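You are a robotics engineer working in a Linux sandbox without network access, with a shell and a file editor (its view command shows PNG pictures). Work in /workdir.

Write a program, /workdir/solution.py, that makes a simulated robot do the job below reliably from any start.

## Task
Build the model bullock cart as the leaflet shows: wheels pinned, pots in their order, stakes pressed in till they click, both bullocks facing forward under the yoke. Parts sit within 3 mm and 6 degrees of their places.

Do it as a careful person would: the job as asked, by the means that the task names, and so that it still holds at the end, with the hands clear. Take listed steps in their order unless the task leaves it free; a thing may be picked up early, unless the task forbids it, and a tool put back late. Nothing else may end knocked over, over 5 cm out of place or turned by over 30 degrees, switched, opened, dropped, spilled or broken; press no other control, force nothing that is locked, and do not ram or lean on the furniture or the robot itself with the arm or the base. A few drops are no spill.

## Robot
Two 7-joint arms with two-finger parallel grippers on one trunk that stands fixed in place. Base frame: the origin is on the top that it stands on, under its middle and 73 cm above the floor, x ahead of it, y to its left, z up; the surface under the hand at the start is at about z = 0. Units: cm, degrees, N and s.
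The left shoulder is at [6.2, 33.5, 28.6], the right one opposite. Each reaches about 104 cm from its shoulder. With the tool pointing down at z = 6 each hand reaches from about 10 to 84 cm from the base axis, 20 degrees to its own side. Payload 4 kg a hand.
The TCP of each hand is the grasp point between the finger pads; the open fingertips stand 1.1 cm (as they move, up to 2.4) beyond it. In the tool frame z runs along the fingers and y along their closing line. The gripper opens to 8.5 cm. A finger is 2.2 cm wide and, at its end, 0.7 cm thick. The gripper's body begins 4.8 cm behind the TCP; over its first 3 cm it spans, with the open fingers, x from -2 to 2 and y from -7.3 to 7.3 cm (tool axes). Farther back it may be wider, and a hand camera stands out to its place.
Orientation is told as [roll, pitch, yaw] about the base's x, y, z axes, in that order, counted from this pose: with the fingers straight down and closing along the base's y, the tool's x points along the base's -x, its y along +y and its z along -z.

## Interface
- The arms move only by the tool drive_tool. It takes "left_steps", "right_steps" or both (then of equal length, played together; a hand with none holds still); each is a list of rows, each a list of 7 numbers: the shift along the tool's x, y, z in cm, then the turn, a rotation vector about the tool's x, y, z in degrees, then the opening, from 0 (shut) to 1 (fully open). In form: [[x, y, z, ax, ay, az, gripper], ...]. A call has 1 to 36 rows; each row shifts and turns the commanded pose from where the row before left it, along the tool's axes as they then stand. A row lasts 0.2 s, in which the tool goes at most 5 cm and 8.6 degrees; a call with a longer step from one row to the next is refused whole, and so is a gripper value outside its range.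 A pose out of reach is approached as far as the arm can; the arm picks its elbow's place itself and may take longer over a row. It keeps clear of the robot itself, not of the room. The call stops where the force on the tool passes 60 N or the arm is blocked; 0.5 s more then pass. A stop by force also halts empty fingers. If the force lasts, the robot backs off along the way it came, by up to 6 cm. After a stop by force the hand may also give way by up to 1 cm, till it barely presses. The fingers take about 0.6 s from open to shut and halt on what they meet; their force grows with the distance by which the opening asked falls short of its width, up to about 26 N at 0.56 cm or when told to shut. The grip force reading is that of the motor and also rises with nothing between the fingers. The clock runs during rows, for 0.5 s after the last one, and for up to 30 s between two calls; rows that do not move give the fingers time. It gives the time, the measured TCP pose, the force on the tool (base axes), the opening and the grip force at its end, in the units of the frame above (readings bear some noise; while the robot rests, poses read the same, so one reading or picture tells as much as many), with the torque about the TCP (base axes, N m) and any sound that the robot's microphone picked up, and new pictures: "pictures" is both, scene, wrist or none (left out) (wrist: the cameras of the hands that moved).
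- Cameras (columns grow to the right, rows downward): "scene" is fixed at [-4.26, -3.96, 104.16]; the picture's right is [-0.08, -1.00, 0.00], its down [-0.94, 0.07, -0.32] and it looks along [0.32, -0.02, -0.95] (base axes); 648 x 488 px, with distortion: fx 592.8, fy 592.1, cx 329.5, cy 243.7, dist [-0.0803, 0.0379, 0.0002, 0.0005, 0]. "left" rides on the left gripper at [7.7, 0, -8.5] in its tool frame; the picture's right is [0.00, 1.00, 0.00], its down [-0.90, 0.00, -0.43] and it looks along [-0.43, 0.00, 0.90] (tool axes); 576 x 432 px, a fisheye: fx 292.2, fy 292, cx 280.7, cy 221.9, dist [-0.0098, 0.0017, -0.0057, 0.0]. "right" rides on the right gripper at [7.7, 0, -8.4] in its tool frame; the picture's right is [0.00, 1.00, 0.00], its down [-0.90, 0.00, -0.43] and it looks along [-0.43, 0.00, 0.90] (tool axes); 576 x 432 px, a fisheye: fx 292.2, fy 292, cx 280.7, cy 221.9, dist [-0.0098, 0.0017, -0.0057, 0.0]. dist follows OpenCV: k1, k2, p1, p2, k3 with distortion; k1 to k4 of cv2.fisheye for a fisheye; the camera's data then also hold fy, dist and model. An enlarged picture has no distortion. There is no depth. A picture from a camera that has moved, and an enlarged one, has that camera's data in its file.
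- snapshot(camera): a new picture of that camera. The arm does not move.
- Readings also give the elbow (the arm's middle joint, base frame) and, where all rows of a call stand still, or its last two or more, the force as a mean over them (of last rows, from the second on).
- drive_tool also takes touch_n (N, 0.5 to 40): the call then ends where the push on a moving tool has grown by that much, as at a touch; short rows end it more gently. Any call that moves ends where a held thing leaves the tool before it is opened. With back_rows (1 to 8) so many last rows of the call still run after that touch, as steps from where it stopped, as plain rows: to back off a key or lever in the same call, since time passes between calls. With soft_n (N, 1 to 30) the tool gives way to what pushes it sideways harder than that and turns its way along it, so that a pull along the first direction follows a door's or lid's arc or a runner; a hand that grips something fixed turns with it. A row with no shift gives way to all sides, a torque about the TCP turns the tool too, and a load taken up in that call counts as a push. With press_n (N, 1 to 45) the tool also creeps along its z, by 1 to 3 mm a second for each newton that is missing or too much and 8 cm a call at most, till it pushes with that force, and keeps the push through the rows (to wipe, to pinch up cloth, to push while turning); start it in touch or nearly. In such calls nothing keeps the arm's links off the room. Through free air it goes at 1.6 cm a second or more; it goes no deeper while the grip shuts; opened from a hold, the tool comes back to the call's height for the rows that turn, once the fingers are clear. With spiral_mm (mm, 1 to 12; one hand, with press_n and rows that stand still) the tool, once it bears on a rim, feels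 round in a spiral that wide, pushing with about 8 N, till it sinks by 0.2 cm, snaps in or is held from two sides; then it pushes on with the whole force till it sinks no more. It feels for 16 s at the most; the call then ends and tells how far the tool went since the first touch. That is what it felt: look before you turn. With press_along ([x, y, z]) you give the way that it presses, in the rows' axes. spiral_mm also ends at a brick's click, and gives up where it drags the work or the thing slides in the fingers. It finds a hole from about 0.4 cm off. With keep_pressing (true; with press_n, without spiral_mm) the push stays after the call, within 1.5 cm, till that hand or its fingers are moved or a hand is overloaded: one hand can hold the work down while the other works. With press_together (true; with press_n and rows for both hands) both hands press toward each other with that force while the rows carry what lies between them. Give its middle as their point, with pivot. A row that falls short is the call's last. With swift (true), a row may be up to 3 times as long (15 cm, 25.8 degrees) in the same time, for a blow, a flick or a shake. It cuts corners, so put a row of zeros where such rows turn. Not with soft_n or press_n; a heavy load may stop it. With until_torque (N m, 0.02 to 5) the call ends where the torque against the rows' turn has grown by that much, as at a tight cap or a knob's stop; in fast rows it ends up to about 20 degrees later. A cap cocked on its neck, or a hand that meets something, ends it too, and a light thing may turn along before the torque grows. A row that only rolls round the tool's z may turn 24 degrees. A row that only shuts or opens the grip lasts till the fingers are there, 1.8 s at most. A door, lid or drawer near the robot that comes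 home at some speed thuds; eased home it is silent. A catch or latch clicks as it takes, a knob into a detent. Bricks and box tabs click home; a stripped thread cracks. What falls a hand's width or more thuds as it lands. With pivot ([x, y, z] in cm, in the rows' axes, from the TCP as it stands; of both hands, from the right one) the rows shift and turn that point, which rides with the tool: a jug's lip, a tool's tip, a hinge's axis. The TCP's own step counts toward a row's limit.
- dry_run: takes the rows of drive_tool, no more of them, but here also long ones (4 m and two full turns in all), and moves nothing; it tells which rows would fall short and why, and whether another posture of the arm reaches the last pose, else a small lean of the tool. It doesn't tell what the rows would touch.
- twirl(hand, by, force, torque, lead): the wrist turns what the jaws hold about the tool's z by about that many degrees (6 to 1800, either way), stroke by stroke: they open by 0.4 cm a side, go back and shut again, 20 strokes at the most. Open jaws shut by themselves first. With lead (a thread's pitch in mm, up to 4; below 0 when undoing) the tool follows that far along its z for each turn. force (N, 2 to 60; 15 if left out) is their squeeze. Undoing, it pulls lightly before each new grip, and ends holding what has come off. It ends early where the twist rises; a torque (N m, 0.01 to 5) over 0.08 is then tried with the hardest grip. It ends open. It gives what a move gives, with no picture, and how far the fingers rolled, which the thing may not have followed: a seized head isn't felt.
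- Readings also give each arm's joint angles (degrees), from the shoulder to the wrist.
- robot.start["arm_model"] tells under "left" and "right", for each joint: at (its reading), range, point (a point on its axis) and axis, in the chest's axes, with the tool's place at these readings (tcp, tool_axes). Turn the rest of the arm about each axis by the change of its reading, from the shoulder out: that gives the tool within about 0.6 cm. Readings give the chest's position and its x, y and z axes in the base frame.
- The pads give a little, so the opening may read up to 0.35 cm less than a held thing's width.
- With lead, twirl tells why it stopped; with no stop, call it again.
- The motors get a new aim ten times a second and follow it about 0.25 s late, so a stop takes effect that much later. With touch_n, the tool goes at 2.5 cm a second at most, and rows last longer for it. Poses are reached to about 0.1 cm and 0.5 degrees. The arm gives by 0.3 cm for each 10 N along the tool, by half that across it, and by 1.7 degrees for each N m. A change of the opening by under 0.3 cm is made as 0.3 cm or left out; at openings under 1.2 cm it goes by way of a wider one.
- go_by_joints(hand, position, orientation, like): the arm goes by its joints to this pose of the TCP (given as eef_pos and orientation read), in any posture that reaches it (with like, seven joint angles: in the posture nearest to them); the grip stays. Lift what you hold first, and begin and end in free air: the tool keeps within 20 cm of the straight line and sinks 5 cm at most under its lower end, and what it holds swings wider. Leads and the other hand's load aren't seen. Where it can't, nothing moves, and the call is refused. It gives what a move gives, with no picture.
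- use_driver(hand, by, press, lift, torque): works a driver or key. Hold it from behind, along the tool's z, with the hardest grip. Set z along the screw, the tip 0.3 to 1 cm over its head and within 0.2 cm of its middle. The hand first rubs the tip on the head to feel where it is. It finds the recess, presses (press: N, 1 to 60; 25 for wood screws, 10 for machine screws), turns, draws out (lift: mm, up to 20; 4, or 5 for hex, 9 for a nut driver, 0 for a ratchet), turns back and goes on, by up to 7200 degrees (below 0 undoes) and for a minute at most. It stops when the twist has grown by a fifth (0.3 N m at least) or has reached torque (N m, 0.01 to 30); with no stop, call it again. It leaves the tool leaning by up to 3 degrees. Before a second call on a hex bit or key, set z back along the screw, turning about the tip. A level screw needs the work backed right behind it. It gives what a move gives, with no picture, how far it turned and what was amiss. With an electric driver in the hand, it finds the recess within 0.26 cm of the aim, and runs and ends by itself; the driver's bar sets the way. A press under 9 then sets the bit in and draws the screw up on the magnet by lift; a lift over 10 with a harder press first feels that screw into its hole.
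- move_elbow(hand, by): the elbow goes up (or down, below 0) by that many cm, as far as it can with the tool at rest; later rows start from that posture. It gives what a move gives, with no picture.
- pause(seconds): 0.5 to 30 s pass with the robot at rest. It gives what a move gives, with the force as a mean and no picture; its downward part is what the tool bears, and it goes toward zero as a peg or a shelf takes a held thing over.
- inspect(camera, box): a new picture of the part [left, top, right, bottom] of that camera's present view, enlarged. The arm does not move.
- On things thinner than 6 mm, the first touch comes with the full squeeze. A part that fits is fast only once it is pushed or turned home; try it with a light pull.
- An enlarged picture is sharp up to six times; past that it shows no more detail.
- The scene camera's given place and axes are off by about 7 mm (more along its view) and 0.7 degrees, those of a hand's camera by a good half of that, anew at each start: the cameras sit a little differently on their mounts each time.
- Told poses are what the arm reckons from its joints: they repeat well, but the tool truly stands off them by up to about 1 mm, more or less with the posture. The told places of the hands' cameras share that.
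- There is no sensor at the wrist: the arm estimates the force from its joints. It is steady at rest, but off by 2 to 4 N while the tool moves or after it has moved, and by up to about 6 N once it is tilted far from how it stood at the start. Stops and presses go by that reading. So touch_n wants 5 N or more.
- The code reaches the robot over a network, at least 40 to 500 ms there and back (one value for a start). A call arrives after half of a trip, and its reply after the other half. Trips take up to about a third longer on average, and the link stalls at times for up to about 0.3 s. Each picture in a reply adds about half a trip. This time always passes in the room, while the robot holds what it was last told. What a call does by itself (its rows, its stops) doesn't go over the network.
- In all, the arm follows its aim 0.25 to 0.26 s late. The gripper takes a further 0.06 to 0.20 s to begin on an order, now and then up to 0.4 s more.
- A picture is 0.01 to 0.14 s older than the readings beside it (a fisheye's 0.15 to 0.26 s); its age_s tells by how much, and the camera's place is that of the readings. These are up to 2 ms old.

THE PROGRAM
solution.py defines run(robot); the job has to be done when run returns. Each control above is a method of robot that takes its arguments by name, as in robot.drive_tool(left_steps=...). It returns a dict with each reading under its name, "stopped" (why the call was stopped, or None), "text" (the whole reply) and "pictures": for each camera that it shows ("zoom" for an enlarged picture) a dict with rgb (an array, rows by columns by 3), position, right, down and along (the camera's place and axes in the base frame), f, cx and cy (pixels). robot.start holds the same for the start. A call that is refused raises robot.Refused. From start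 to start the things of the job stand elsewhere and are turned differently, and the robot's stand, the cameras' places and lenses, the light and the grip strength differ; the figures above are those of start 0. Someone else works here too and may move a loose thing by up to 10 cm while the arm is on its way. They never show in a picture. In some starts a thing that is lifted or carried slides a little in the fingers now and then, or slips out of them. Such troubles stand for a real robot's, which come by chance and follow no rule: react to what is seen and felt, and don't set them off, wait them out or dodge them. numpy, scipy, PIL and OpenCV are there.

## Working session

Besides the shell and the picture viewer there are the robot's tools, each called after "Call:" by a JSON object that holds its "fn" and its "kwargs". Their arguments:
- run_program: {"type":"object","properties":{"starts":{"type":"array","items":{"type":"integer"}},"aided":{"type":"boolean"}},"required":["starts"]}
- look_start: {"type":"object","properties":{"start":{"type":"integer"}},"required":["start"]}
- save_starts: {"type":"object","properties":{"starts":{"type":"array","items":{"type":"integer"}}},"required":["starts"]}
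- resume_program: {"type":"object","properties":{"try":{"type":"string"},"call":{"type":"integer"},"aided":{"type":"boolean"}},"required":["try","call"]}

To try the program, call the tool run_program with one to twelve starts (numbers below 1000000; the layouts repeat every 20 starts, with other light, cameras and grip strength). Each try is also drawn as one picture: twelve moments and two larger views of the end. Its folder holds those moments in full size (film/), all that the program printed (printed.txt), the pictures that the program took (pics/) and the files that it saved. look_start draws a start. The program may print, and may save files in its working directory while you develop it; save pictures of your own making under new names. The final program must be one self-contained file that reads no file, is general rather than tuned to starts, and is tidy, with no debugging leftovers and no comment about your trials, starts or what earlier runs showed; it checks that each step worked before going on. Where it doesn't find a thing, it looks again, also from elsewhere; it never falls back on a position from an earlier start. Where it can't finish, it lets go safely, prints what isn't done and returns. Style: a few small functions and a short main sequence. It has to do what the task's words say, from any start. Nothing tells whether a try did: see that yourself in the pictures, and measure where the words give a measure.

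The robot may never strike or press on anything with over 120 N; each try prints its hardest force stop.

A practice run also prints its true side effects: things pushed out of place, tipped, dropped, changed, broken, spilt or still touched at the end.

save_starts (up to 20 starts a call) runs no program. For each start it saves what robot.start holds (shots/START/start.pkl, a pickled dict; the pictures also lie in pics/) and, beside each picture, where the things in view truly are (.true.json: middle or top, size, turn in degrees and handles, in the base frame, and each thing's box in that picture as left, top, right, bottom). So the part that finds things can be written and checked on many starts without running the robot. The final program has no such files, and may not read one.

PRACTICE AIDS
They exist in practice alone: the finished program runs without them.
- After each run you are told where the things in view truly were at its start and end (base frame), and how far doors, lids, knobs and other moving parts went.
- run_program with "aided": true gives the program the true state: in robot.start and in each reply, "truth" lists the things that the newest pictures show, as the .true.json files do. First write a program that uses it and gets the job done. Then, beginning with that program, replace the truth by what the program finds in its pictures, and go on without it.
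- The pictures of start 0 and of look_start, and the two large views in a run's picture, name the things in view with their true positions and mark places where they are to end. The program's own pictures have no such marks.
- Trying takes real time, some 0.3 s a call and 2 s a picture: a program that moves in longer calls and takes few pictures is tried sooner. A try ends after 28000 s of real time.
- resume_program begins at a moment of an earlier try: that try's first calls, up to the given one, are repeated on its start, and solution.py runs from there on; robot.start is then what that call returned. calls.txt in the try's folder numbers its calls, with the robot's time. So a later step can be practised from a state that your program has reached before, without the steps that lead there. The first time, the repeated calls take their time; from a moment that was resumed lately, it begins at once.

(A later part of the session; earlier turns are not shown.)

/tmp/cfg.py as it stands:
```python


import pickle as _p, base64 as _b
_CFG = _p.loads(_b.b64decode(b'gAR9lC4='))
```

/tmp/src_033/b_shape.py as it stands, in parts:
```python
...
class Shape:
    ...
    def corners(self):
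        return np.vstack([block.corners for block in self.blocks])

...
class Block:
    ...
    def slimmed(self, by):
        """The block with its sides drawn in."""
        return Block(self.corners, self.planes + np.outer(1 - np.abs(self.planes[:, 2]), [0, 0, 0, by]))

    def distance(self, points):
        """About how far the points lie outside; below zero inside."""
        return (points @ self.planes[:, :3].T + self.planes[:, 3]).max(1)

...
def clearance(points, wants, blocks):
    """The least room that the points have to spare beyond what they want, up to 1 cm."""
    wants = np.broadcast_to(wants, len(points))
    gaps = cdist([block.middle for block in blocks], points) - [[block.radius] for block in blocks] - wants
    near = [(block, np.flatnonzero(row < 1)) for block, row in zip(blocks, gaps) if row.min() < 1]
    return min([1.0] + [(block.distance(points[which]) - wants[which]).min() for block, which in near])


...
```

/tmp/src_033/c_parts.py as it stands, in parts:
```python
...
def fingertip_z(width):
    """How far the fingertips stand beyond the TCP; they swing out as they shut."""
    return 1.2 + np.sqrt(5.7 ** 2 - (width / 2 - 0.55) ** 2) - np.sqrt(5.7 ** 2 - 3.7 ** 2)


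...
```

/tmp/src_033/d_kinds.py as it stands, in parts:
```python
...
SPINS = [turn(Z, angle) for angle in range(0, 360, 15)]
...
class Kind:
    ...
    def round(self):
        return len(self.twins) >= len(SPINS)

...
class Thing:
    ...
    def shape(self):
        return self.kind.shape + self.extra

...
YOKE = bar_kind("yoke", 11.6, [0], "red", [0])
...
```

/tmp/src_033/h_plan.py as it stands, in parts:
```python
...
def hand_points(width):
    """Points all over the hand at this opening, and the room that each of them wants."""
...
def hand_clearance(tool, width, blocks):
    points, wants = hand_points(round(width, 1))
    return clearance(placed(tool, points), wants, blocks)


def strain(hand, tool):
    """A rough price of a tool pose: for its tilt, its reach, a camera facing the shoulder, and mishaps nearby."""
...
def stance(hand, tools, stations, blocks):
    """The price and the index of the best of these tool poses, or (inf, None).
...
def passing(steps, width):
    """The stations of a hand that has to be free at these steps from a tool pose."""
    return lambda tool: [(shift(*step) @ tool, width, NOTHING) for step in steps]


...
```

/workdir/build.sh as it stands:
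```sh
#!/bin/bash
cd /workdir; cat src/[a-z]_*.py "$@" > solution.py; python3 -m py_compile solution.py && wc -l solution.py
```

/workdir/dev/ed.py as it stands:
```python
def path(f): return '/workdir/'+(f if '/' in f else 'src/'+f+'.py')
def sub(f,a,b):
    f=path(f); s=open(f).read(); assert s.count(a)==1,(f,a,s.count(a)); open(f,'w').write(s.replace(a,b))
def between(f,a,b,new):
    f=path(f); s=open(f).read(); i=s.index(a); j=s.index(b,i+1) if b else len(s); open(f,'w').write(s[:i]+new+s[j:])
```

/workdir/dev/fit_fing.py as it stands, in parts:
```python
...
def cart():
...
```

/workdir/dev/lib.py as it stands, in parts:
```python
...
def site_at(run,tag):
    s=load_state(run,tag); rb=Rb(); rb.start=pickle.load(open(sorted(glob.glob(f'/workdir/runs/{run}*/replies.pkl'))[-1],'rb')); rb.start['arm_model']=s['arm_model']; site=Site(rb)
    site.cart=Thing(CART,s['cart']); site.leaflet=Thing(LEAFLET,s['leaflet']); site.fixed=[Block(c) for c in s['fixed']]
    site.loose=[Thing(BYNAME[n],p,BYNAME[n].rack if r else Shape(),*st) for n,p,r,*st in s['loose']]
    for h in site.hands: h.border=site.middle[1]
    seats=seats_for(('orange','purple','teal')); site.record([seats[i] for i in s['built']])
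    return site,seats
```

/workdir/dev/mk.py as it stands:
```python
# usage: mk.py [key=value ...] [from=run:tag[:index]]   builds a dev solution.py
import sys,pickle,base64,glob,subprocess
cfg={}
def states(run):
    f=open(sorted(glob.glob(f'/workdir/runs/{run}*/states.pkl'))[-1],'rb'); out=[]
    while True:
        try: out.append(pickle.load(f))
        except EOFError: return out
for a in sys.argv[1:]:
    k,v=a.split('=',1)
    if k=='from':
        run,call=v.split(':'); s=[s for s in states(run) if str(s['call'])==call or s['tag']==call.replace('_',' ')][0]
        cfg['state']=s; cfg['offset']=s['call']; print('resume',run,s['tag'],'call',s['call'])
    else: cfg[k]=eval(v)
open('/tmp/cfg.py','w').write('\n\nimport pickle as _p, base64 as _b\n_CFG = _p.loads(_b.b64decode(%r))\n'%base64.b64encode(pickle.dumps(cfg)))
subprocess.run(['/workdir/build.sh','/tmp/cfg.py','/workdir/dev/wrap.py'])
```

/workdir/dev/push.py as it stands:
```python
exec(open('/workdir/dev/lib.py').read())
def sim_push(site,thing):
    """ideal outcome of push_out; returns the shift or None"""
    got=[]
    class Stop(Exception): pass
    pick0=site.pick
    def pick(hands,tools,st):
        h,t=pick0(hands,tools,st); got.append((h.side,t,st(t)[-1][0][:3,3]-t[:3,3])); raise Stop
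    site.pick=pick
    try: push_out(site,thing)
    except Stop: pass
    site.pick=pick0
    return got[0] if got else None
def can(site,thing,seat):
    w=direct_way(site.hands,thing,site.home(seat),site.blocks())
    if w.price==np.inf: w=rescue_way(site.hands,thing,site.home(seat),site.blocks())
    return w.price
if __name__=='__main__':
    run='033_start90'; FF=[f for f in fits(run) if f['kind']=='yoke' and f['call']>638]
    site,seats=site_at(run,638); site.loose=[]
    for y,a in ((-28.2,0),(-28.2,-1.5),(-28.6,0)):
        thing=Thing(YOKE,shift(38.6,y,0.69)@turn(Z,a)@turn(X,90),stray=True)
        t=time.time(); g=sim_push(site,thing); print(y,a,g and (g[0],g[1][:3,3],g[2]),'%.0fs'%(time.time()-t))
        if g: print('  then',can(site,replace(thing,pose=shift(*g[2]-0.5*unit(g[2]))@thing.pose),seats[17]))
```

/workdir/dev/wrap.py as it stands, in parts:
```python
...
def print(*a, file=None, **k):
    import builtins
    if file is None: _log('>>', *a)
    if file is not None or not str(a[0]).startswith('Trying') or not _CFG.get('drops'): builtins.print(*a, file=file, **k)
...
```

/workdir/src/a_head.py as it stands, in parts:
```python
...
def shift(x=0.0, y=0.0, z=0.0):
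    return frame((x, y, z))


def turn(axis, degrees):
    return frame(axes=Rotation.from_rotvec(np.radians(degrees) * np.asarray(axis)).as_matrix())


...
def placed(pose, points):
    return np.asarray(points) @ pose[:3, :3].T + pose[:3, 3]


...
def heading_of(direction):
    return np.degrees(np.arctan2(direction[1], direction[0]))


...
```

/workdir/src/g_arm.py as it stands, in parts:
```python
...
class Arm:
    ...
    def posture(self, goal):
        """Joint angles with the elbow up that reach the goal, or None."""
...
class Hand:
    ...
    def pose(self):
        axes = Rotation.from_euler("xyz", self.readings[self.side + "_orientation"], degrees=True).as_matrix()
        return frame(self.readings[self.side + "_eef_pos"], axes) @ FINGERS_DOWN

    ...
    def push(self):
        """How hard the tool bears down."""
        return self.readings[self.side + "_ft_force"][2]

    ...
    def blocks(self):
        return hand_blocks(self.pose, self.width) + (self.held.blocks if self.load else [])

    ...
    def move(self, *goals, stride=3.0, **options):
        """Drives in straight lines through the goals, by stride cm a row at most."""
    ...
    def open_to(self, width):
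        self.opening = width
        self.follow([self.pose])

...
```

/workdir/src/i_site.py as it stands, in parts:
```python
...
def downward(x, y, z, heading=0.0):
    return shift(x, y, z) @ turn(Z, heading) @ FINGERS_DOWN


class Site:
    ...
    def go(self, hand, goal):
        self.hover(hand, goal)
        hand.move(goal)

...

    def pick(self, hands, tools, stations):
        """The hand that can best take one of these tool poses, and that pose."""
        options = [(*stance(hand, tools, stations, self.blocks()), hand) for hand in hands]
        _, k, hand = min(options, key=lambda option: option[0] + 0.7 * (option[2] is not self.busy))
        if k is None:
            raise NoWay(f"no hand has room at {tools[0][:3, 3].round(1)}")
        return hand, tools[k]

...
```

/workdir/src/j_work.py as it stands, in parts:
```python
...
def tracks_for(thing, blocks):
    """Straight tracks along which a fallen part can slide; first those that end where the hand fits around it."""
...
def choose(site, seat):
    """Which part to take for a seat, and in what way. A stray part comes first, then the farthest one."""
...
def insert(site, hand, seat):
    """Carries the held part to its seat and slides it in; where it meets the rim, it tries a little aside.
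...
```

```bash
cd /workdir; cat > /tmp/e.py <<'EOF'
import sys; sys.path.insert(0,'/workdir/dev')
from ed import *
between('j_work','    lengthwise = np.linalg.eigh','def choose(', '''    def free(track):
        swept = points + np.linspace(track[1], track[-1], 4 * len(track))[:, None]
        return clearance(np.vstack(swept), 0, walls) > -0.17

    lengthwise = np.linalg.eigh(np.cov((points * [1, 1, 0]).T))[1][:, -1]
    tracks = [np.outer(np.arange(length + 1), placed(spin, lengthwise))
              for spin in SPINS + [turn(Z, angle) for angle in (-3, 3, 177, 183)] for length in (2, 4, 7, 11, 14, 18)]
    return sorted(filter(free, tracks), key=price)


def push_out(site, thing):
    """Pushes a fallen part toward open ground with the shut fingers, if there is room for them behind it."""
    points = placed(thing.pose, thing.kind.shape.points)
    middle = points.mean(0)
    for track in tracks_for(thing, site.blocks())[:24]:
        way = track[1]
        behind = shift(*middle + way * (((points - middle) @ way).min() - 1.4)) @ turn(Z, heading_of(way))
        tools = [behind @ shift(y=aside) @ turn(X, roll) @ spin @ turn(Y, lean) @ downward(0, 0, fingertip_z(0) - 0.1)
                 for aside in (0, -0.3, 0.3, -0.6, 0.6) for roll in (0, -10, 10) for spin in SPINS[::2]
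                 for lean in (0, 30)]
        try:
            hand, tool = site.pick(site.hands, tools, passing([3 * Z, *track], 0))
        except NoWay:
            continue
        hand.open_to(0)
        site.go(hand, shift(z=2) @ tool)
        hand.move(tool, shift(*track[-1]) @ tool, stride=0.4, touch_n=8)
        site.lost_at = middle + hand.pose[:3, 3] - tool[:3, 3]
        hand.move(shift(z=2) @ hand.pose, stride=0.5)
        return


''')
EOF
python3 /tmp/e.py; time python3 dev/push.py
```

```text
-28.2 0 ('right', array([ 31.37, -28.68,   3.09]), array([ 2.  , -0.12,  0.  ])) 9s
  then inf
-28.2 -1.5 ('right', array([ 31.38, -29.06,   2.98]), array([2.  , 0.04, 0.  ])) 12s
  then inf
-28.6 0 ('right', array([ 31.39, -28.79,   3.09]), array([ 2.  , -0.12,  0.  ])) 16s
  then inf
real	2m16.119s
user	2m15.982s
sys	0m0.304s
```

```bash
cd /workdir; cat > /tmp/p3.py <<'EOF'
__name__='x'; exec(open('/workdir/dev/push.py').read())
site,seats=site_at('033_start90',638); site.loose=[]
thing=Thing(YOKE,shift(38.6,-28.2,0.69)@turn(X,90),stray=True)
T=tracks_for(thing,site.blocks()); print(len(T),[t[-1][:2].round(1).tolist() for t in T[:24]])
B=site.blocks()
for k,b in enumerate(B):
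    lo,hi=b.corners.min(0),b.corners.max(0)
    if lo[1]<-24 and hi[1]>-33 and hi[0]>10: print(k,lo,hi)
print(site.cart.pose)
pts,w=hand_points(0)
for x in (45.8,42,38,34,30,28):
  best=[]
  for y in (-28.2,-28.5,-28.8):
   for roll in (0,-10,10):
    for h in range(0,360,30):
      for lean in (0,30):
        tool=shift(x,y,0.69)@turn(X,roll)@turn(Z,h)@turn(Y,lean)@downward(0,0,fingertip_z(0)-0.1)
        best.append((round(hand_clearance(tool,0,B),2),y,roll,h,lean))
  print(x,sorted(best)[::-1][:4])
EOF
python3 /tmp/p3.py; python3 dev/pic.py 033_start90 645 650 655 660 2>&1 | tail -3
```

```text
31 [[-18.0, 1.1], [-18.0, 0.1], [-14.0, 0.1], [-14.0, 0.8], [-14.0, -0.6], [2.0, -0.1], [2.0, -0.0], [1.9, 0.5], [4.0, -0.0], [1.9, -0.5], [-7.0, 0.1], [2.0, 0.1], [-18.0, -0.8], [4.0, 0.2], [4.0, -0.2], [-11.0, 0.7], [7.0, -0.1], [-11.0, 0.1], [-11.0, -0.5], [-7.0, 0.4], [7.0, 0.3], [7.0, -0.4], [-7.0, -0.3], [-2.0, 0.0]]
1 [  1.2 -38.5   0. ] [ 11.2 -28.5  35. ]
3 [-20. -99.  -5.] [120.  99.   0.]
15 [ 21.07 -50.71   0.01] [ 21.65 -29.91   1.61]
16 [ 21.23 -30.52  -0.01] [ 50.03 -29.89   1.61]
17 [ 49.47 -50.9   -0.01] [ 50.05 -30.1    1.59]
18 [ 21.5  -50.5   -0.01] [ 49.63 -30.31   0.61]
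26 [ 29.48 -27.55  -0.03] [45.61  5.88  1.39]
105 [ 32.27 -24.19   5.91] [ 34.28 -21.63   8.68]
114 [ 39.87 -24.48   5.93] [ 41.88 -21.92   8.69]
120 [ 52.1  -30.26   0.4 ] [68.2  12.09 26.39]
121 [ 52.1  -30.26  -0.14] [70.57 12.09 26.39]
[[-0.04  1.   -0.   37.87]
 [-1.   -0.04 -0.   -2.34]
 [-0.    0.    1.   -0.08]
 [ 0.    0.    0.    1.  ]]
45.8 [(np.float64(0.27), -28.2, 10, 240, 0), (np.float64(0.27), -28.2, 10, 60, 0), (np.float64(0.23), -28.2, 0, 120, 0), (np.float64(0.21), -28.2, 10, 300, 0)]
42 [(np.float64(-0.05), -28.8, 0, 270, 0), (np.float64(-0.05), -28.8, 0, 90, 0), (np.float64(-0.08), -28.2, 10, 180, 0), (np.float64(-0.08), -28.2, 10, 0, 0)]
38 [(np.float64(0.03), -28.5, 10, 270, 0), (np.float64(0.03), -28.5, 10, 90, 0), (np.float64(-0.04), -28.2, 0, 270, 30), (np.float64(-0.05), -28.5, 0, 270, 0)]
34 [(np.float64(-0.0), -28.2, -10, 270, 30), (np.float64(0.0), -28.5, 10, 270, 0), (np.float64(0.0), -28.5, 10, 90, 0), (np.float64(-0.01), -28.5, 0, 240, 0)]
30 [(np.float64(0.19), -28.5, 0, 270, 0), (np.float64(0.19), -28.5, 0, 90, 0), (np.float64(0.11), -28.2, -10, 270, 30), (np.float64(0.04), -28.2, 10, 270, 0)]
28 [(np.float64(0.36), -28.2, 0, 270, 0), (np.float64(0.36), -28.2, 0, 90, 0), (np.float64(0.31), -28.2, 0, 60, 0), (np.float64(0.29), -28.2, 0, 300, 0)]
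    if i in calls: P[i]=list(r['pictures'].values())[0]
                        ~~~~~~~~~~~~~~~~~~~~~~~~~~~~^^^
IndexError: list index out of range
```

```bash
cd /workdir; cat > /tmp/e.py <<'EOF'
import sys; sys.path.insert(0,'/workdir/dev')
from ed import *
sub('i_site','''    def pick(self, hands, tools, stations):
        """The hand that can best take one of these tool poses, and that pose."""
        options = [(*stance(hand, tools, stations, self.blocks()), hand) for hand in hands]
''','''    def pick(self, hands, tools, stations, brush=0.0):
        """The hand that can best take one of these tool poses, and that pose. It may brush past things so closely."""
        blocks = [block.slimmed(brush) for block in self.blocks()]
        options = [(*stance(hand, tools, stations, blocks), hand) for hand in hands]
''')
sub('j_work','''        tools = [behind @ shift(y=aside) @ turn(X, roll) @ spin @ turn(Y, lean) @ downward(0, 0, fingertip_z(0) - 0.1)
                 for aside in (0, -0.3, 0.3, -0.6, 0.6) for roll in (0, -10, 10) for spin in SPINS[::2]
                 for lean in (0, 30)]
        try:
            hand, tool = site.pick(site.hands, tools, passing([3 * Z, *track], 0))
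''','''        tools = [behind @ shift(y=aside) @ spin @ turn(Y, lean) @ downward(0, 0, fingertip_z(0) - 0.1)
                 for aside in (0, -0.3, 0.3, -0.6, 0.6) for spin in SPINS[::2] for lean in (0, 30)]
        try:
            hand, tool = site.pick(site.hands, tools, passing([3 * Z, *track], 0), brush=0.15)
''')
EOF
python3 /tmp/e.py; time python3 dev/push.py
```

```text
Traceback (most recent call last):
  File "/workdir/dev/push.py", line 23, in <module>
    t=time.time(); g=sim_push(site,thing); print(y,a,g and (g[0],g[1][:3,3],g[2]),'%.0fs'%(time.time()-t))
                     ~~~~~~~~^^^^^^^^^^^^
  File "/workdir/dev/push.py", line 10, in sim_push
    try: push_out(site,thing)
         ~~~~~~~~^^^^^^^^^^^^
  File "src", line 1437, in push_out
TypeError: sim_push.<locals>.pick() got an unexpected keyword argument 'brush'

real	0m2.081s
user	0m2.138s
sys	0m0.140s
```

```bash
cd /workdir; sed -n '630,700p' runs/033_start90*/calls.txt | cut -c1-150; ls runs/033_start90*/film | head -20
```

```text
630 808.2 s snapshot
631 809.1 s drive_tool
632 814.1 s drive_tool
633 814.9 s drive_tool
634 815.0 s snapshot
635 815.9 s drive_tool
636 819.3 s drive_tool
637 820.2 s drive_tool
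638 820.3 s snapshot
639 825.0 s drive_tool
640 833.0 s drive_tool
641 836.0 s drive_tool
642 836.7 s drive_tool
643 836.9 s snapshot
644 837.8 s drive_tool
645 844.0 s drive_tool
646 844.9 s drive_tool
647 845.0 s snapshot
648 845.9 s drive_tool
649 851.7 s drive_tool
650 853.1 s drive_tool
651 856.9 s drive_tool
652 857.7 s drive_tool
653 857.8 s snapshot
654 889.3 s drive_tool
655 890.1 s drive_tool
656 893.7 s drive_tool
657 894.7 s drive_tool
658 902.1 s drive_tool
659 902.9 s drive_tool
660 903.0 s snapshot
661 904.0 s drive_tool
662 906.5 s drive_tool
663 907.3 s drive_tool
664 907.4 s snapshot
665 908.4 s drive_tool
666 912.6 s drive_tool
667 913.4 s drive_tool
668 913.5 s snapshot
669 914.4 s drive_tool
670 916.0 s move_elbow
671 923.9 s drive_tool
672 925.6 s drive_tool
673 926.5 s drive_tool
674 926.5 s snapshot
675 927.4 s drive_tool
676 931.9 s drive_tool
677 932.6 s drive_tool
678 932.9 s snapshot
679 933.8 s drive_tool
680 937.1 s drive_tool
681 937.9 s drive_tool
682 938.0 s snapshot
683 942.6 s drive_tool
684 950.5 s drive_tool
685 955.5 s drive_tool
686 956.3 s drive_tool
687 956.4 s snapshot
688 957.3 s drive_tool
689 964.7 s drive_tool
690 965.5 s drive_tool
691 965.6 s snapshot
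692 966.6 s drive_tool
693 972.0 s drive_tool
694 972.8 s drive_tool
695 977.4 s drive_tool
696 978.9 s drive_tool
697 979.0 s snapshot
698 1010.5 s drive_tool
699 1011.3 s drive_tool
700 1014.7 s drive_tool
00_0s.png
01_50s.png
02_112s.png
03_184s.png
04_258s.png
05_400s.png
06_550s.png
07_838s.png
08_1010s.png
09_1204s.png
10_1518s.png
11_1642s.png
```

```bash
cd /workdir; sed -i 's/def pick(hands,tools,st):/def pick(hands,tools,st,**k):/; s/h,t=pick0(hands,tools,st);/h,t=pick0(hands,tools,st,**k);/' dev/push.py; time python3 dev/push.py
```

```text
-28.2 0 ('left', array([ 31.38, -28.56,   3.13]), array([ 2.  , -0.12,  0.  ])) 4s
  then inf
-28.2 -1.5 ('left', array([ 31.37, -28.53,   3.13]), array([2.  , 0.04, 0.  ])) 5s
  then inf
-28.6 0 ('right', array([ 32.45, -28.74,   2.8 ]), array([ 2.  , -0.12,  0.  ])) 7s
  then inf
real	1m55.906s
user	1m55.713s
sys	0m0.300s
```

View /workdir/runs/033_start90/film/09_1204s.png

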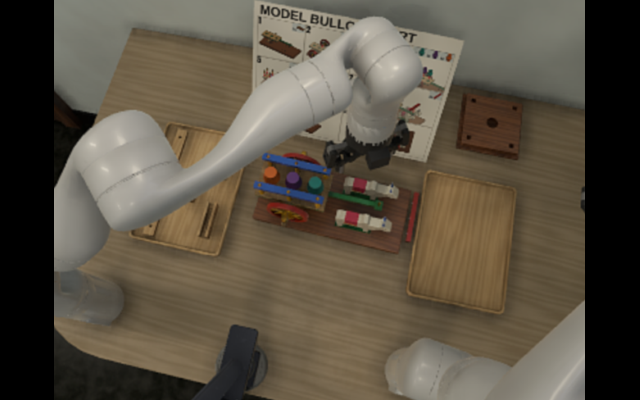

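```bash
cd /workdir; cat > /tmp/p3.py <<'EOF'
__name__='x'; exec(open('/workdir/dev/push.py').read())
site,seats=site_at('033_start90',638); site.loose=[]
thing=Thing(YOKE,shift(38.6,-28.2,0.69)@turn(X,90),stray=True)
T=tracks_for(thing,site.blocks())
B=[b.slimmed(0.15) for b in site.blocks()]
points = placed(thing.pose, thing.kind.shape.points); middle=points.mean(0)
pts,w=hand_points(0)
for track in T[:3]:
    way=track[1]
    behind = shift(*middle + way * (((points - middle) @ way).min() - 1.4)) @ turn(Z, heading_of(way))
    res=[]
    for aside in (0,-0.3,0.3,-0.6,0.6):
      for h in range(0,360,30):
        for lean in (0,30):
            tool=behind @ shift(y=aside) @ turn(Z,h) @ turn(Y, lean) @ downward(0, 0, fingertip_z(0) - 0.1)
            c=[hand_clearance(shift(*s)@tool,0,B) for s in [3*Z,*track]]
            res.append((round(min(c),2),int(np.argmin(c)),aside,h,lean,[round(strain(hd,tool),1) for hd in site.hands],tool))
    res.sort(key=lambda r:-r[0])
    for r in res[:4]:
        P=placed(shift(*[3*Z,*track][r[1]])@r[-1],pts); c=[((b.distance(P)-w).min(),k) for k,b in enumerate(B)]; m,k=min(c); j=(B[k].distance(P)-w).argmin()
        print(track[-1],r[:-1],k,pts[j],P[j],[hd.arm.posture(r[-1]) is not None for hd in site.hands])
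EOF
python3 /tmp/p3.py; grep -n "def hand_blocks" -A22 src/c_parts.py;  grep -n "def fingertip_z" -A6 src/c_parts.py
```

```text
[-17.97   1.09   0.  ] (np.float64(-0.14), 1, 0, 90, 0, [np.float64(1.7), np.float64(0.1)]) 16 [-1.1   0.    2.06] [ 45.74 -30.24   1.07] [False, True]
[-17.97   1.09   0.  ] (np.float64(-0.14), 1, 0, 270, 0, [np.float64(1.1), np.float64(0.1)]) 16 [ 1.1  -0.    2.06] [ 45.74 -30.24   1.07] [False, True]
[-17.97   1.09   0.  ] (np.float64(-0.17), 2, 0, 60, 0, [np.float64(1.3), np.float64(0.0)]) 16 [-0.99  0.66  1.56] [ 44.81 -30.27   1.56] [False, True]
[-17.97   1.09   0.  ] (np.float64(-0.17), 2, 0, 240, 0, [np.float64(1.2), np.float64(0.3)]) 16 [ 0.99 -0.66  1.56] [ 44.81 -30.27   1.56] [False, True]
[-18.     0.15   0.  ] (np.float64(-0.05), 10, 0, 60, 0, [np.float64(1.3), np.float64(0.0)]) 118 [ 8.09  0.77 -8.  ] [ 41.56 -22.1   11.13] [False, True]
[-18.     0.15   0.  ] (np.float64(-0.05), 5, 0, 90, 0, [np.float64(1.6), np.float64(0.1)]) 118 [ 6.07 -0.35 -8.  ] [ 41.51 -22.65  11.13] [False, True]
[-18.     0.15   0.  ] (np.float64(-0.05), 2, 0, 120, 0, [np.float64(2.3), np.float64(0.2)]) 118 [ 7.08  0.21 -8.  ] [ 41.5  -22.49  11.13] [False, True]
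[-18.     0.15   0.  ] (np.float64(-0.05), 7, 0, 240, 0, [np.float64(1.1), np.float64(0.3)]) 118 [-5.9  1.5 -8. ] [ 41.5  -22.86  11.13] [False, True]
[-14.     0.12   0.  ] (np.float64(-0.05), 10, 0, 60, 0, [np.float64(1.3), np.float64(0.0)]) 118 [ 8.09  0.77 -8.  ] [ 41.56 -22.1   11.13] [False, True]
[-14.     0.12   0.  ] (np.float64(-0.05), 5, 0, 90, 0, [np.float64(1.6), np.float64(0.1)]) 118 [ 6.07 -0.35 -8.  ] [ 41.51 -22.65  11.13] [False, True]
[-14.     0.12   0.  ] (np.float64(-0.05), 2, 0, 120, 0, [np.float64(2.3), np.float64(0.2)]) 118 [ 7.08  0.21 -8.  ] [ 41.5  -22.49  11.13] [False, True]
[-14.     0.12   0.  ] (np.float64(-0.05), 7, 0, 240, 0, [np.float64(1.1), np.float64(0.3)]) 118 [-5.9  1.5 -8. ] [ 41.5  -22.86  11.13] [False, True]
118:def hand_blocks(tool, width):
119-    return [block.at(tool) for block in gripper_shape(round(width, 1)).blocks + CAMERA_AND_WRIST]
85:def fingertip_z(width):
86-    """How far the fingertips stand beyond the TCP; they swing out as they shut."""
87-    return 1.2 + np.sqrt(5.7 ** 2 - (width / 2 - 0.55) ** 2) - np.sqrt(5.7 ** 2 - 3.7 ** 2)
88-
89-
90-def finger_shape():
91-    """One finger, from the middle of its pad's tip."""
```

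```bash
cd /workdir; cat > /tmp/e.py <<'EOF'
import sys; sys.path.insert(0,'/workdir/dev')
from ed import *
sub('j_work','''        tools = [behind @ shift(y=aside) @ spin @ turn(Y, lean) @ downward(0, 0, fingertip_z(0) - 0.1)
                 for aside in (0, -0.3, 0.3, -0.6, 0.6) for spin in SPINS[::2] for lean in (0, 30)]
''','''        tools = [behind @ shift(y=aside) @ spin @ turn(Y, lean) @ downward(0, 0, fingertip_z(0) - 0.1)
                 for aside in (0, -0.3, 0.3, -0.6, 0.6) for spin in SPINS[::2] for lean in (0, -10, 10, 30)]
''')
EOF
python3 /tmp/e.py; time python3 dev/push.py
```

```text
-28.2 0 ('right', array([ 31.58, -28.64,   3.09]), array([ 2.  , -0.12,  0.  ])) 7s
  then inf
-28.2 -1.5 ('right', array([ 45.78, -29.07,   3.09]), array([-13.99,   0.48,   0.  ])) 4s
  then 3.1414724339515385
-28.6 0 ('right', array([ 45.81, -28.98,   3.09]), array([-14.  ,   0.12,   0.  ])) 4s
  then 3.2648588134401453
real	1m22.225s
user	1m22.124s
sys	0m0.275s
```

```bash
cd /workdir; sed -i 's/passing(\[3 \* Z, \*track\], 0), brush=0.15)/passing([3 * Z, *track], 0), brush=0.25)/' src/j_work.py; time python3 dev/push.py
```

```text
-28.2 0 ('right', array([ 45.8 , -29.18,   3.09]), array([-14.  ,   0.12,   0.  ])) 5s
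  then 3.2086298471231895
-28.2 -1.5 ('right', array([ 45.78, -29.07,   3.09]), array([-13.99,   0.48,   0.  ])) 4s
  then 3.1414724339515385
-28.6 0 ('right', array([ 45.81, -28.98,   3.09]), array([-14.  ,   0.12,   0.  ])) 4s
  then 3.2648588134401453
real	1m4.934s
user	1m4.809s
sys	0m0.292s
```

```bash
cd /workdir; python3 dev/mk.py from=033_start90:638; wc -l solution.py; python3 -c "import ast;ast.parse(open('solution.py').read())"
```

```text
1919 solution.py
resume 033_start90 fill 17 call 638
1919 solution.py
```

Call:
{"fn": "resume_program", "kwargs": {"try": "033_start90", "call": 638}}

```text
start 90: the program ran to its end; ended at 1837 s after 374 calls; force stops 0; side effects: none; picture: runs/034_start90/film.png
truly, at the start (base frame, cm): cart body middle [37.6, -10.9, 4.8], turned -92.0 degrees; cart wheel middle [28.2, 15.3, 5.1], turned 0.0 degrees; brass linchpin middle [33.0, 20.8, 2.2], turned 0.0 degrees; side rail middle [30.5, -47.5, 1.1], turned 0.0 degrees; toy bullock middle [29.1, -38.6, 5.1], turned 0.0 degrees; cart wheel middle [42.2, 15.3, 5.1], turned 0.0 degrees; brass linchpin middle [37.4, 20.8, 2.2], turned 0.0 degrees; side rail middle [30.5, -43.3, 1.1], turned 0.0 degrees; toy bullock middle [29.1, -33.4, 5.1], turned 0.0 degrees; orange pot middle [46.1, -34.4, 3.1], turned 0.0 degrees; purple pot middle [46.0, -46.8, 3.1], turned 0.0 degrees; teal pot middle [46.0, -40.6, 3.1], turned 0.0 degrees; red yoke middle [41.2, -38.0, 1.1], turned 0.0 degrees; yellow stake middle [24.2, 27.5, 3.5], turned 0.0 degrees; yellow stake middle [28.6, 27.5, 3.5], turned 0.0 degrees; yellow stake middle [33.0, 27.5, 3.5], turned 0.0 degrees
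truly, at the end (base frame, cm): cart body middle [37.5, -10.7, 4.8], turned -92.0 degrees; cart wheel middle [43.6, -2.5, 6.3], turned -92.0 degrees; brass linchpin middle [45.4, -2.6, 6.7], turned 28.0 degrees; side rail middle [34.6, -2.1, 12.3], turned 88.0 degrees; toy bullock middle [33.5, -18.1, 6.1], turned -92.0 degrees; cart wheel middle [32.1, -2.0, 6.3], turned -92.0 degrees; brass linchpin middle [30.2, -1.9, 6.7], turned -31.0 degrees; side rail middle [41.0, -2.3, 12.3], turned 88.0 degrees; toy bullock middle [41.0, -18.4, 6.1], turned -92.0 degrees; orange pot middle [38.0, 2.4, 10.2], turned 43.0 degrees; purple pot middle [37.8, -2.3, 10.2], turned 58.0 degrees; teal pot middle [37.7, -6.9, 10.2], turned 57.0 degrees; red yoke middle [33.2, -28.0, 0.7], turned -69.0 degrees; yellow stake middle [40.8, -8.4, 10.4], turned 13.0 degrees; yellow stake middle [41.0, -2.4, 10.4], turned -46.0 degrees; yellow stake middle [41.3, 3.6, 10.4], turned 13.0 degrees
Trying again: there was no way to take the yoke.
Trying again: there was no way to take the yoke.
Trying again: there was no way to take the yoke.
Trying again: there was no way to take the yoke.
Trying again: there was no way to take the yoke.
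Trying again: there was no way to take the yoke.
Trying again: there was no way to take the yoke.
Trying again: there was no way to take the yoke.
<run_path>.Trouble: there was no way to take the yoke
```

```bash
cd /workdir; cut -c1-200 runs/034_start90/log.txt | tail -120
```

```text
   #315 snapshot left 
  find yoke got [([36.8, -27.9, 0.7], [-0.0, -1.0, -0.0], np.int64(3))] marks [0.5, 0.48, 0.48, 0.47, 0.47, 0.46, 0.46, 0.46] 2.9s
  direct_way none 1.2s
  rescue_way none 31.8s
   #316 r 1r  [ 29.01 -48.9   44.96] [   0.1    0.  -180. ] F [-0.6 -0.3  0.2] w 0.0 
   #317 l 1r  [ 42.07 -19.18  22.57] [   0.   -20.1 -120.3] F [-0.4  1.3 -0.7] w 8.52 
   #318 l 23r  [28.73 26.95 45.2 ] [  -0.2    0.1 -179.5] F [0.6 1.5 1.6] w 8.52 
   #319 r 1r  [ 29.01 -48.9   44.96] [   0.1    0.  -180. ] F [-0.6 -0.3  0.2] w 0.0 
   #320 r 20r  [ 43.96 -28.77  13.13] [  0.2 -10.   92.4] F [ 0.  -1.5  0.9] w 0.0 
   #321 r 3r  [ 44.02 -28.84   5.07] [  0.  -10.1  92. ] F [-0.4 -0.5  0.7] w 0.0 
   #322 r 15r {'touch_n': 8} [ 44.02 -28.9    3.77] [ -0.1 -10.1  92. ] F [-0.6 -1.4  1. ] w 0.0 stopped in row 6 (right hand): the force on the tool changed
   #323 r 4r  [ 43.97 -28.84   5.75] [ -0.1 -10.1  92.1] F [ 0.7 -0.9 -0.3] w 0.0 
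!! trouble 17 there was no way to take the yoke call 323 ['fetch', 'choose']
>> Trying again: there was no way to take the yoke.
== free call 323
   #324 r 4r  [ 44.08 -29.77  10.78] [ -0.2 -10.1  92.1] F [ 0.3 -0.9  0.7] w 0.0 
   #325 r 1r  [ 44.01 -29.77  13.06] [ -0.2 -10.1  92. ] F [-1.1 -1.9  0.9] w 0.0 
   #326 r 18r  [ 29.06 -48.82  45.09] [  0.2   0.  179.9] F [-0.1  0.   1.4] w 0.0 
   #327 l 1r  [28.79 26.89 45.18] [  -0.3    0.  -179.5] F [0.9 1.2 1.4] w 8.52 
   #328 l 34r  [35.25 -3.81 24.48] [ 0.2  0.1 30.3] F [0.7 1.7 1.3] w 8.52 
   #329 l 1r  [35.23 -3.84 24.51] [-0.4 -0.2 29.8] F [ 0.5  1.5 -0.5] w 8.52 
   #330 snapshot left 
   #331 l 1r  [35.26 -3.81 24.44] [-0.2 -0.1 29.8] F [-0.7  0.7  0.5] w 8.52 
   #332 l 9r  [37.87 -5.44 24.42] [ 0.  -0.2 90. ] F [ 1.6  1.1 -0.9] w 8.52 
   #333 l 1r  [37.84 -5.3  24.43] [-0.1  0.3 89.9] F [-1.3  2.1 -0.4] w 8.52 
   #334 snapshot left 
   #335 l 1r  [37.84 -5.3  24.4 ] [-0.1  0.3 89.9] F [-1.4  2.1 -0.6] w 8.52 
   #336 l 17r  [40.49 -0.85 24.44] [  -0.2   -0.2 -149.8] F [-0.1  0.6  1.1] w 8.52 
   #337 l 1r  [40.49 -0.84 24.43] [   0.     0.3 -150. ] F [-0.4  0.6  0.3] w 8.52 
   #338 snapshot left 
   #339 l 1r  [40.47 -0.85 24.45] [   0.     0.3 -150. ] F [ 0.5  1.2 -0.1] w 8.52 
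   #340 move_elbow left 
   #341 l 36r  [ 35.56 -16.42  24.  ] [ 0.4 -1.2 54.2] F [-0.1  2.3  2. ] w 8.52 
   #342 l 6r  [ 34.68 -18.77  24.41] [ 0.  -0.1 29.9] F [ 0.5  1.  -1. ] w 8.52 
   #343 l 1r  [ 34.67 -18.86  24.42] [ 0.  0. 30.] F [-1.1  1.4 -0.6] w 8.52 
   #344 snapshot left 
   #345 l 1r  [ 34.67 -18.87  24.43] [ 0.  0. 30.] F [-1.3  1.5 -0.4] w 8.52 
   #346 l 20r  [ 36.01 -14.96  24.53] [  0.2  20.1 120. ] F [-0.1  1.2 -1.8] w 8.52 
   #347 l 1r  [ 36.02 -15.    24.43] [  0.2  20.1 119.9] F [ 0.2  0.9 -0.8] w 8.52 
   #348 snapshot left 
   #349 l 1r  [ 36.02 -15.    24.43] [  0.2  20.1 119.9] F [ 0.3  1.  -1. ] w 8.52 
   #350 l 14r  [ 39.88 -15.88  24.36] [   0.     0.2 -149.9] F [-0.3  0.9  1. ] w 8.52 
   #351 l 1r  [ 39.87 -15.77  24.48] [   0.     0.2 -150.1] F [-1.1  1.5  1.3] w 8.52 
   #352 snapshot left 
  fit cart mark 0.42 at [37.92 -2.33 -0.1 ] step [ 0.05  0.01 -0.1   0.02 -0.19 -0.09]
  fit wheel mark 0.40 at [32.21 -2.07  6.08] step [ 0.01  0.05 -0.1  -0.02 -0.61 -0.02]
  fit wheel mark 0.32 at [43.62 -2.53  6.11] step [ 0.02  0.02 -0.12  0.01  0.33 -0.46]
  fit linchpin mark 0.33 at [30.31 -1.91  6.76] step [ 0.06  0.14 -0.02  0.55 -0.58  0.  ]
  fit linchpin mark 0.21 at [45.51 -2.76  6.76] step [-0.04 -0.14 -0.07  2.43  0.94  0.01]
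  fit orange pot mark 0.38 at [38.04  2.34  7.59] step [-0.03  0.08 -0.01  0.13  0.46  0.  ]
  fit purple pot mark 0.47 at [37.87 -2.3   7.6 ] step [-0.03  0.04 -0.01  0.72  0.34  0.  ]
  fit teal pot mark 0.57 at [37.81 -6.99  7.58] step [ 0.09 -0.06 -0.02  0.13 -0.15  0.  ]
  fit stake mark 0.24 at [34.94  3.75  8.4 ] step [ 0.02 -0.03  0.01 -0.1  -0.18 -0.  ]
  fit stake mark 0.14 at [34.4  -2.35  8.39] step [-0.3  -0.13 -0.   -1.46  3.92 -0.  ]
  fit stake mark 0.24 at [34.45 -8.22  8.37] step [-0.02 -0.   -0.02  0.09  0.3   0.  ]
  fit stake mark 0.15 at [41.48  3.53  8.38] step [ 0.16 -0.01 -0.04 -0.15 -1.93 -0.  ]
  fit stake mark 0.21 at [41.15 -2.55  8.37] step [ 0.05 -0.09 -0.04 -1.26 -0.37 -0.  ]
  fit stake mark 0.28 at [41.04 -8.43  8.38] step [ 0.17  0.03 -0.03  0.45 -1.48  0.  ]
  fit rail mark 0.51 at [34.7  -2.2  11.65] step [ 0.01  0.02 -0.04 -0.04 -1.    0.25]
  fit rail mark 0.59 at [41.06 -2.37 11.67] step [-0.02  0.09 -0.04  0.09 -0.39 -0.14]
  fit bullock mark 0.43 at [ 33.63 -16.28   1.44] step [ 0.04 -0.    0.05 -0.45  0.3   0.09]
  fit bullock mark 0.44 at [ 41.33 -16.58   1.41] step [ 0.15 -0.01 -0.   -0.69 -1.11 -0.24]
  fit yoke mark 0.01 at [ 37.25 -20.36   7.91] step [ 0.04  0.26 -0.08  2.09 -2.5  -0.52]
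  fit yoke mark 0.01 at [ 37.17 -20.52   8.25] step [-0.03  0.11  0.01  1.18 -5.07 -1.02]
  fit yoke mark 0.02 at [ 37.33 -20.55   8.47] step [ 0.13  0.07 -0.02 -2.52 -0.89 -3.14]
  fit yoke mark 0.01 at [ 37.34 -20.5    8.79] step [ 0.13  0.12  0.05  4.26  1.08 -1.82]
  fit yoke mark 0.01 at [ 37.3  -20.53   8.97] step [ 0.1   0.09 -0.02  3.53  1.91 -0.76]
  fit yoke mark 0.01 at [ 37.15 -20.6    9.29] step [-0.05  0.03  0.04  0.29 -7.66  1.73]
  fit yoke mark 0.01 at [ 37.21 -20.66   9.48] step [ 0.01 -0.04 -0.01  3.48 -5.5   1.45]
== fill 17 yoke [18.3  0.   8.1] call 352
   #353 l 1r  [ 39.87 -15.78  24.47] [   0.     0.2 -150.1] F [-1.1  1.5  1.3] w 8.52 
   #354 l 36r  [ 33.91 -18.98  22.18] [-10.9  -3.9  65.1] F [0.9 2.6 1.1] w 8.52 
   #355 l 22r  [ 27.54 -23.16  22.65] [ -0.1 -19.9 -30.1] F [1.1 1.6 0.5] w 8.52 
   #356 l 1r  [ 27.55 -23.14  22.49] [ -0.2 -19.8 -30. ] F [0.6 1.1 0.7] w 8.52 
   #357 snapshot left 
   #358 l 1r  [ 27.55 -23.14  22.49] [ -0.2 -19.8 -30. ] F [0.5 1.  0.7] w 8.52 
   #359 l 36r  [ 34.27 -24.02  24.76] [ -0.2  19.9 120.4] F [-0.3  0.1 -1.3] w 8.52 
   #360 l 1r  [ 34.24 -24.07  24.58] [ -0.2  19.8 119.9] F [0.2 3.2 0.6] w 8.52 
   #361 snapshot left 
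   #362 l 1r  [ 34.25 -24.07  24.62] [ -0.2  19.9 119.9] F [0.  3.3 0.2] w 8.52 
   #363 l 30r  [ 42.19 -19.25  22.54] [   0.1  -20.4 -120.1] F [0.2 2.6 1.4] w 8.52 
   #364 l 1r  [ 42.12 -19.23  22.59] [  -0.2  -20.  -120.1] F [ 0.3  3.2 -0.1] w 8.52 
   #365 snapshot left 
  find yoke got [([36.8, -27.9, 0.7], [-0.01, -1.0, 0.0], np.int64(3))] marks [0.57, 0.49, 0.49, 0.49, 0.49, 0.48, 0.48, 0.48] 3.7s
  direct_way none 1.6s
  rescue_way none 42.3s
   #366 r 1r  [ 29.12 -48.8   45.07] [  0.2   0.  179.9] F [-0.1  0.1  1.2] w 0.0 
   #367 l 1r  [ 42.12 -19.24  22.59] [  -0.2  -20.  -120.1] F [0.3 3.2 0. ] w 8.52 
   #368 l 23r  [28.86 27.2  45.04] [  0.1   0.5 179.9] F [0.7 1.4 0.1] w 8.52 
   #369 r 1r  [ 29.11 -48.8   45.07] [  0.2   0.  179.9] F [-0.1  0.1  1.2] w 0.0 
   #370 r 20r  [ 43.76 -28.84  13.07] [  0.1   9.9 -93.6] F [-1.3 -1.   0.5] w 0.0 
   #371 r 3r  [ 43.91 -28.97   5.08] [ -0.3  10.5 -93.7] F [-0.8 -0.2  0.7] w 0.0 
   #372 r 16r {'touch_n': 8} [ 40.07 -28.84   3.14] [  0.    9.9 -93.7] F [ 0.4 -1.3  0.5] w 0.0 
   #373 r 5r  [ 40.03 -28.82   5.1 ] [  0.   10.  -93.7] F [-0.6 -1.8  0.9] w 0.0 
!! trouble 17 there was no way to take the yoke call 373 ['fetch', 'choose']
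>> Trying again: there was no way to take the yoke.
Traceback (most recent call last):
  File "solution.py", line 1915, in run
    site, seats = _restore(_SPY[0], _CFG['state']); build(site, seats); free_hands(site)
                                                    ~~~~~^^^^^^^^^^^^^
  File "solution.py", line 1887, in build
    try: return _build0(site, [seats[i] for i in _CFG['only']] if 'only' in _CFG else _SEATS if not _CFG.get('skip') else [s for s in seats if s not in _NOW.get('skipped', [])])
                ~~~~~~~^^^^^^^^^^^^^^^^^^^^^^^^^^^^^^^^^^^^^^^^^^^^^^^^^^^^^^^^^^^^^^^^^^^^^^^^^^^^^^^^^^^^^^^^^^^^^^^^^^^^^^^^^^^^^^^^^^^^^^^^^^^^^^^^^^^^^^^^^^^^^^^^^^^^^^^^^^
  File "solution.py", line 1747, in build
    fill(site, seat)
    ~~~~^^^^^^^^^^^^
  File "solution.py", line 1876, in fill
    try: return _fill0(site, seat)
                ~~~~~~^^^^^^^^^^^^
  File "solution.py", line 1693, in fill
    hand = fetch(site, seat)
  File "solution.py", line 1558, in fetch
    thing, way = choose(site, seat)
                 ~~~~~~^^^^^^^^^^^^
  File "solution.py", line 1467, in choose
    raise Trouble(f"there was no way to take the {seat.kind.name}")
<run_path>.Trouble: there was no way to take the yoke

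>> <run_path>.Trouble: there was no way to take the yoke
   #374 snapshot scene 
```

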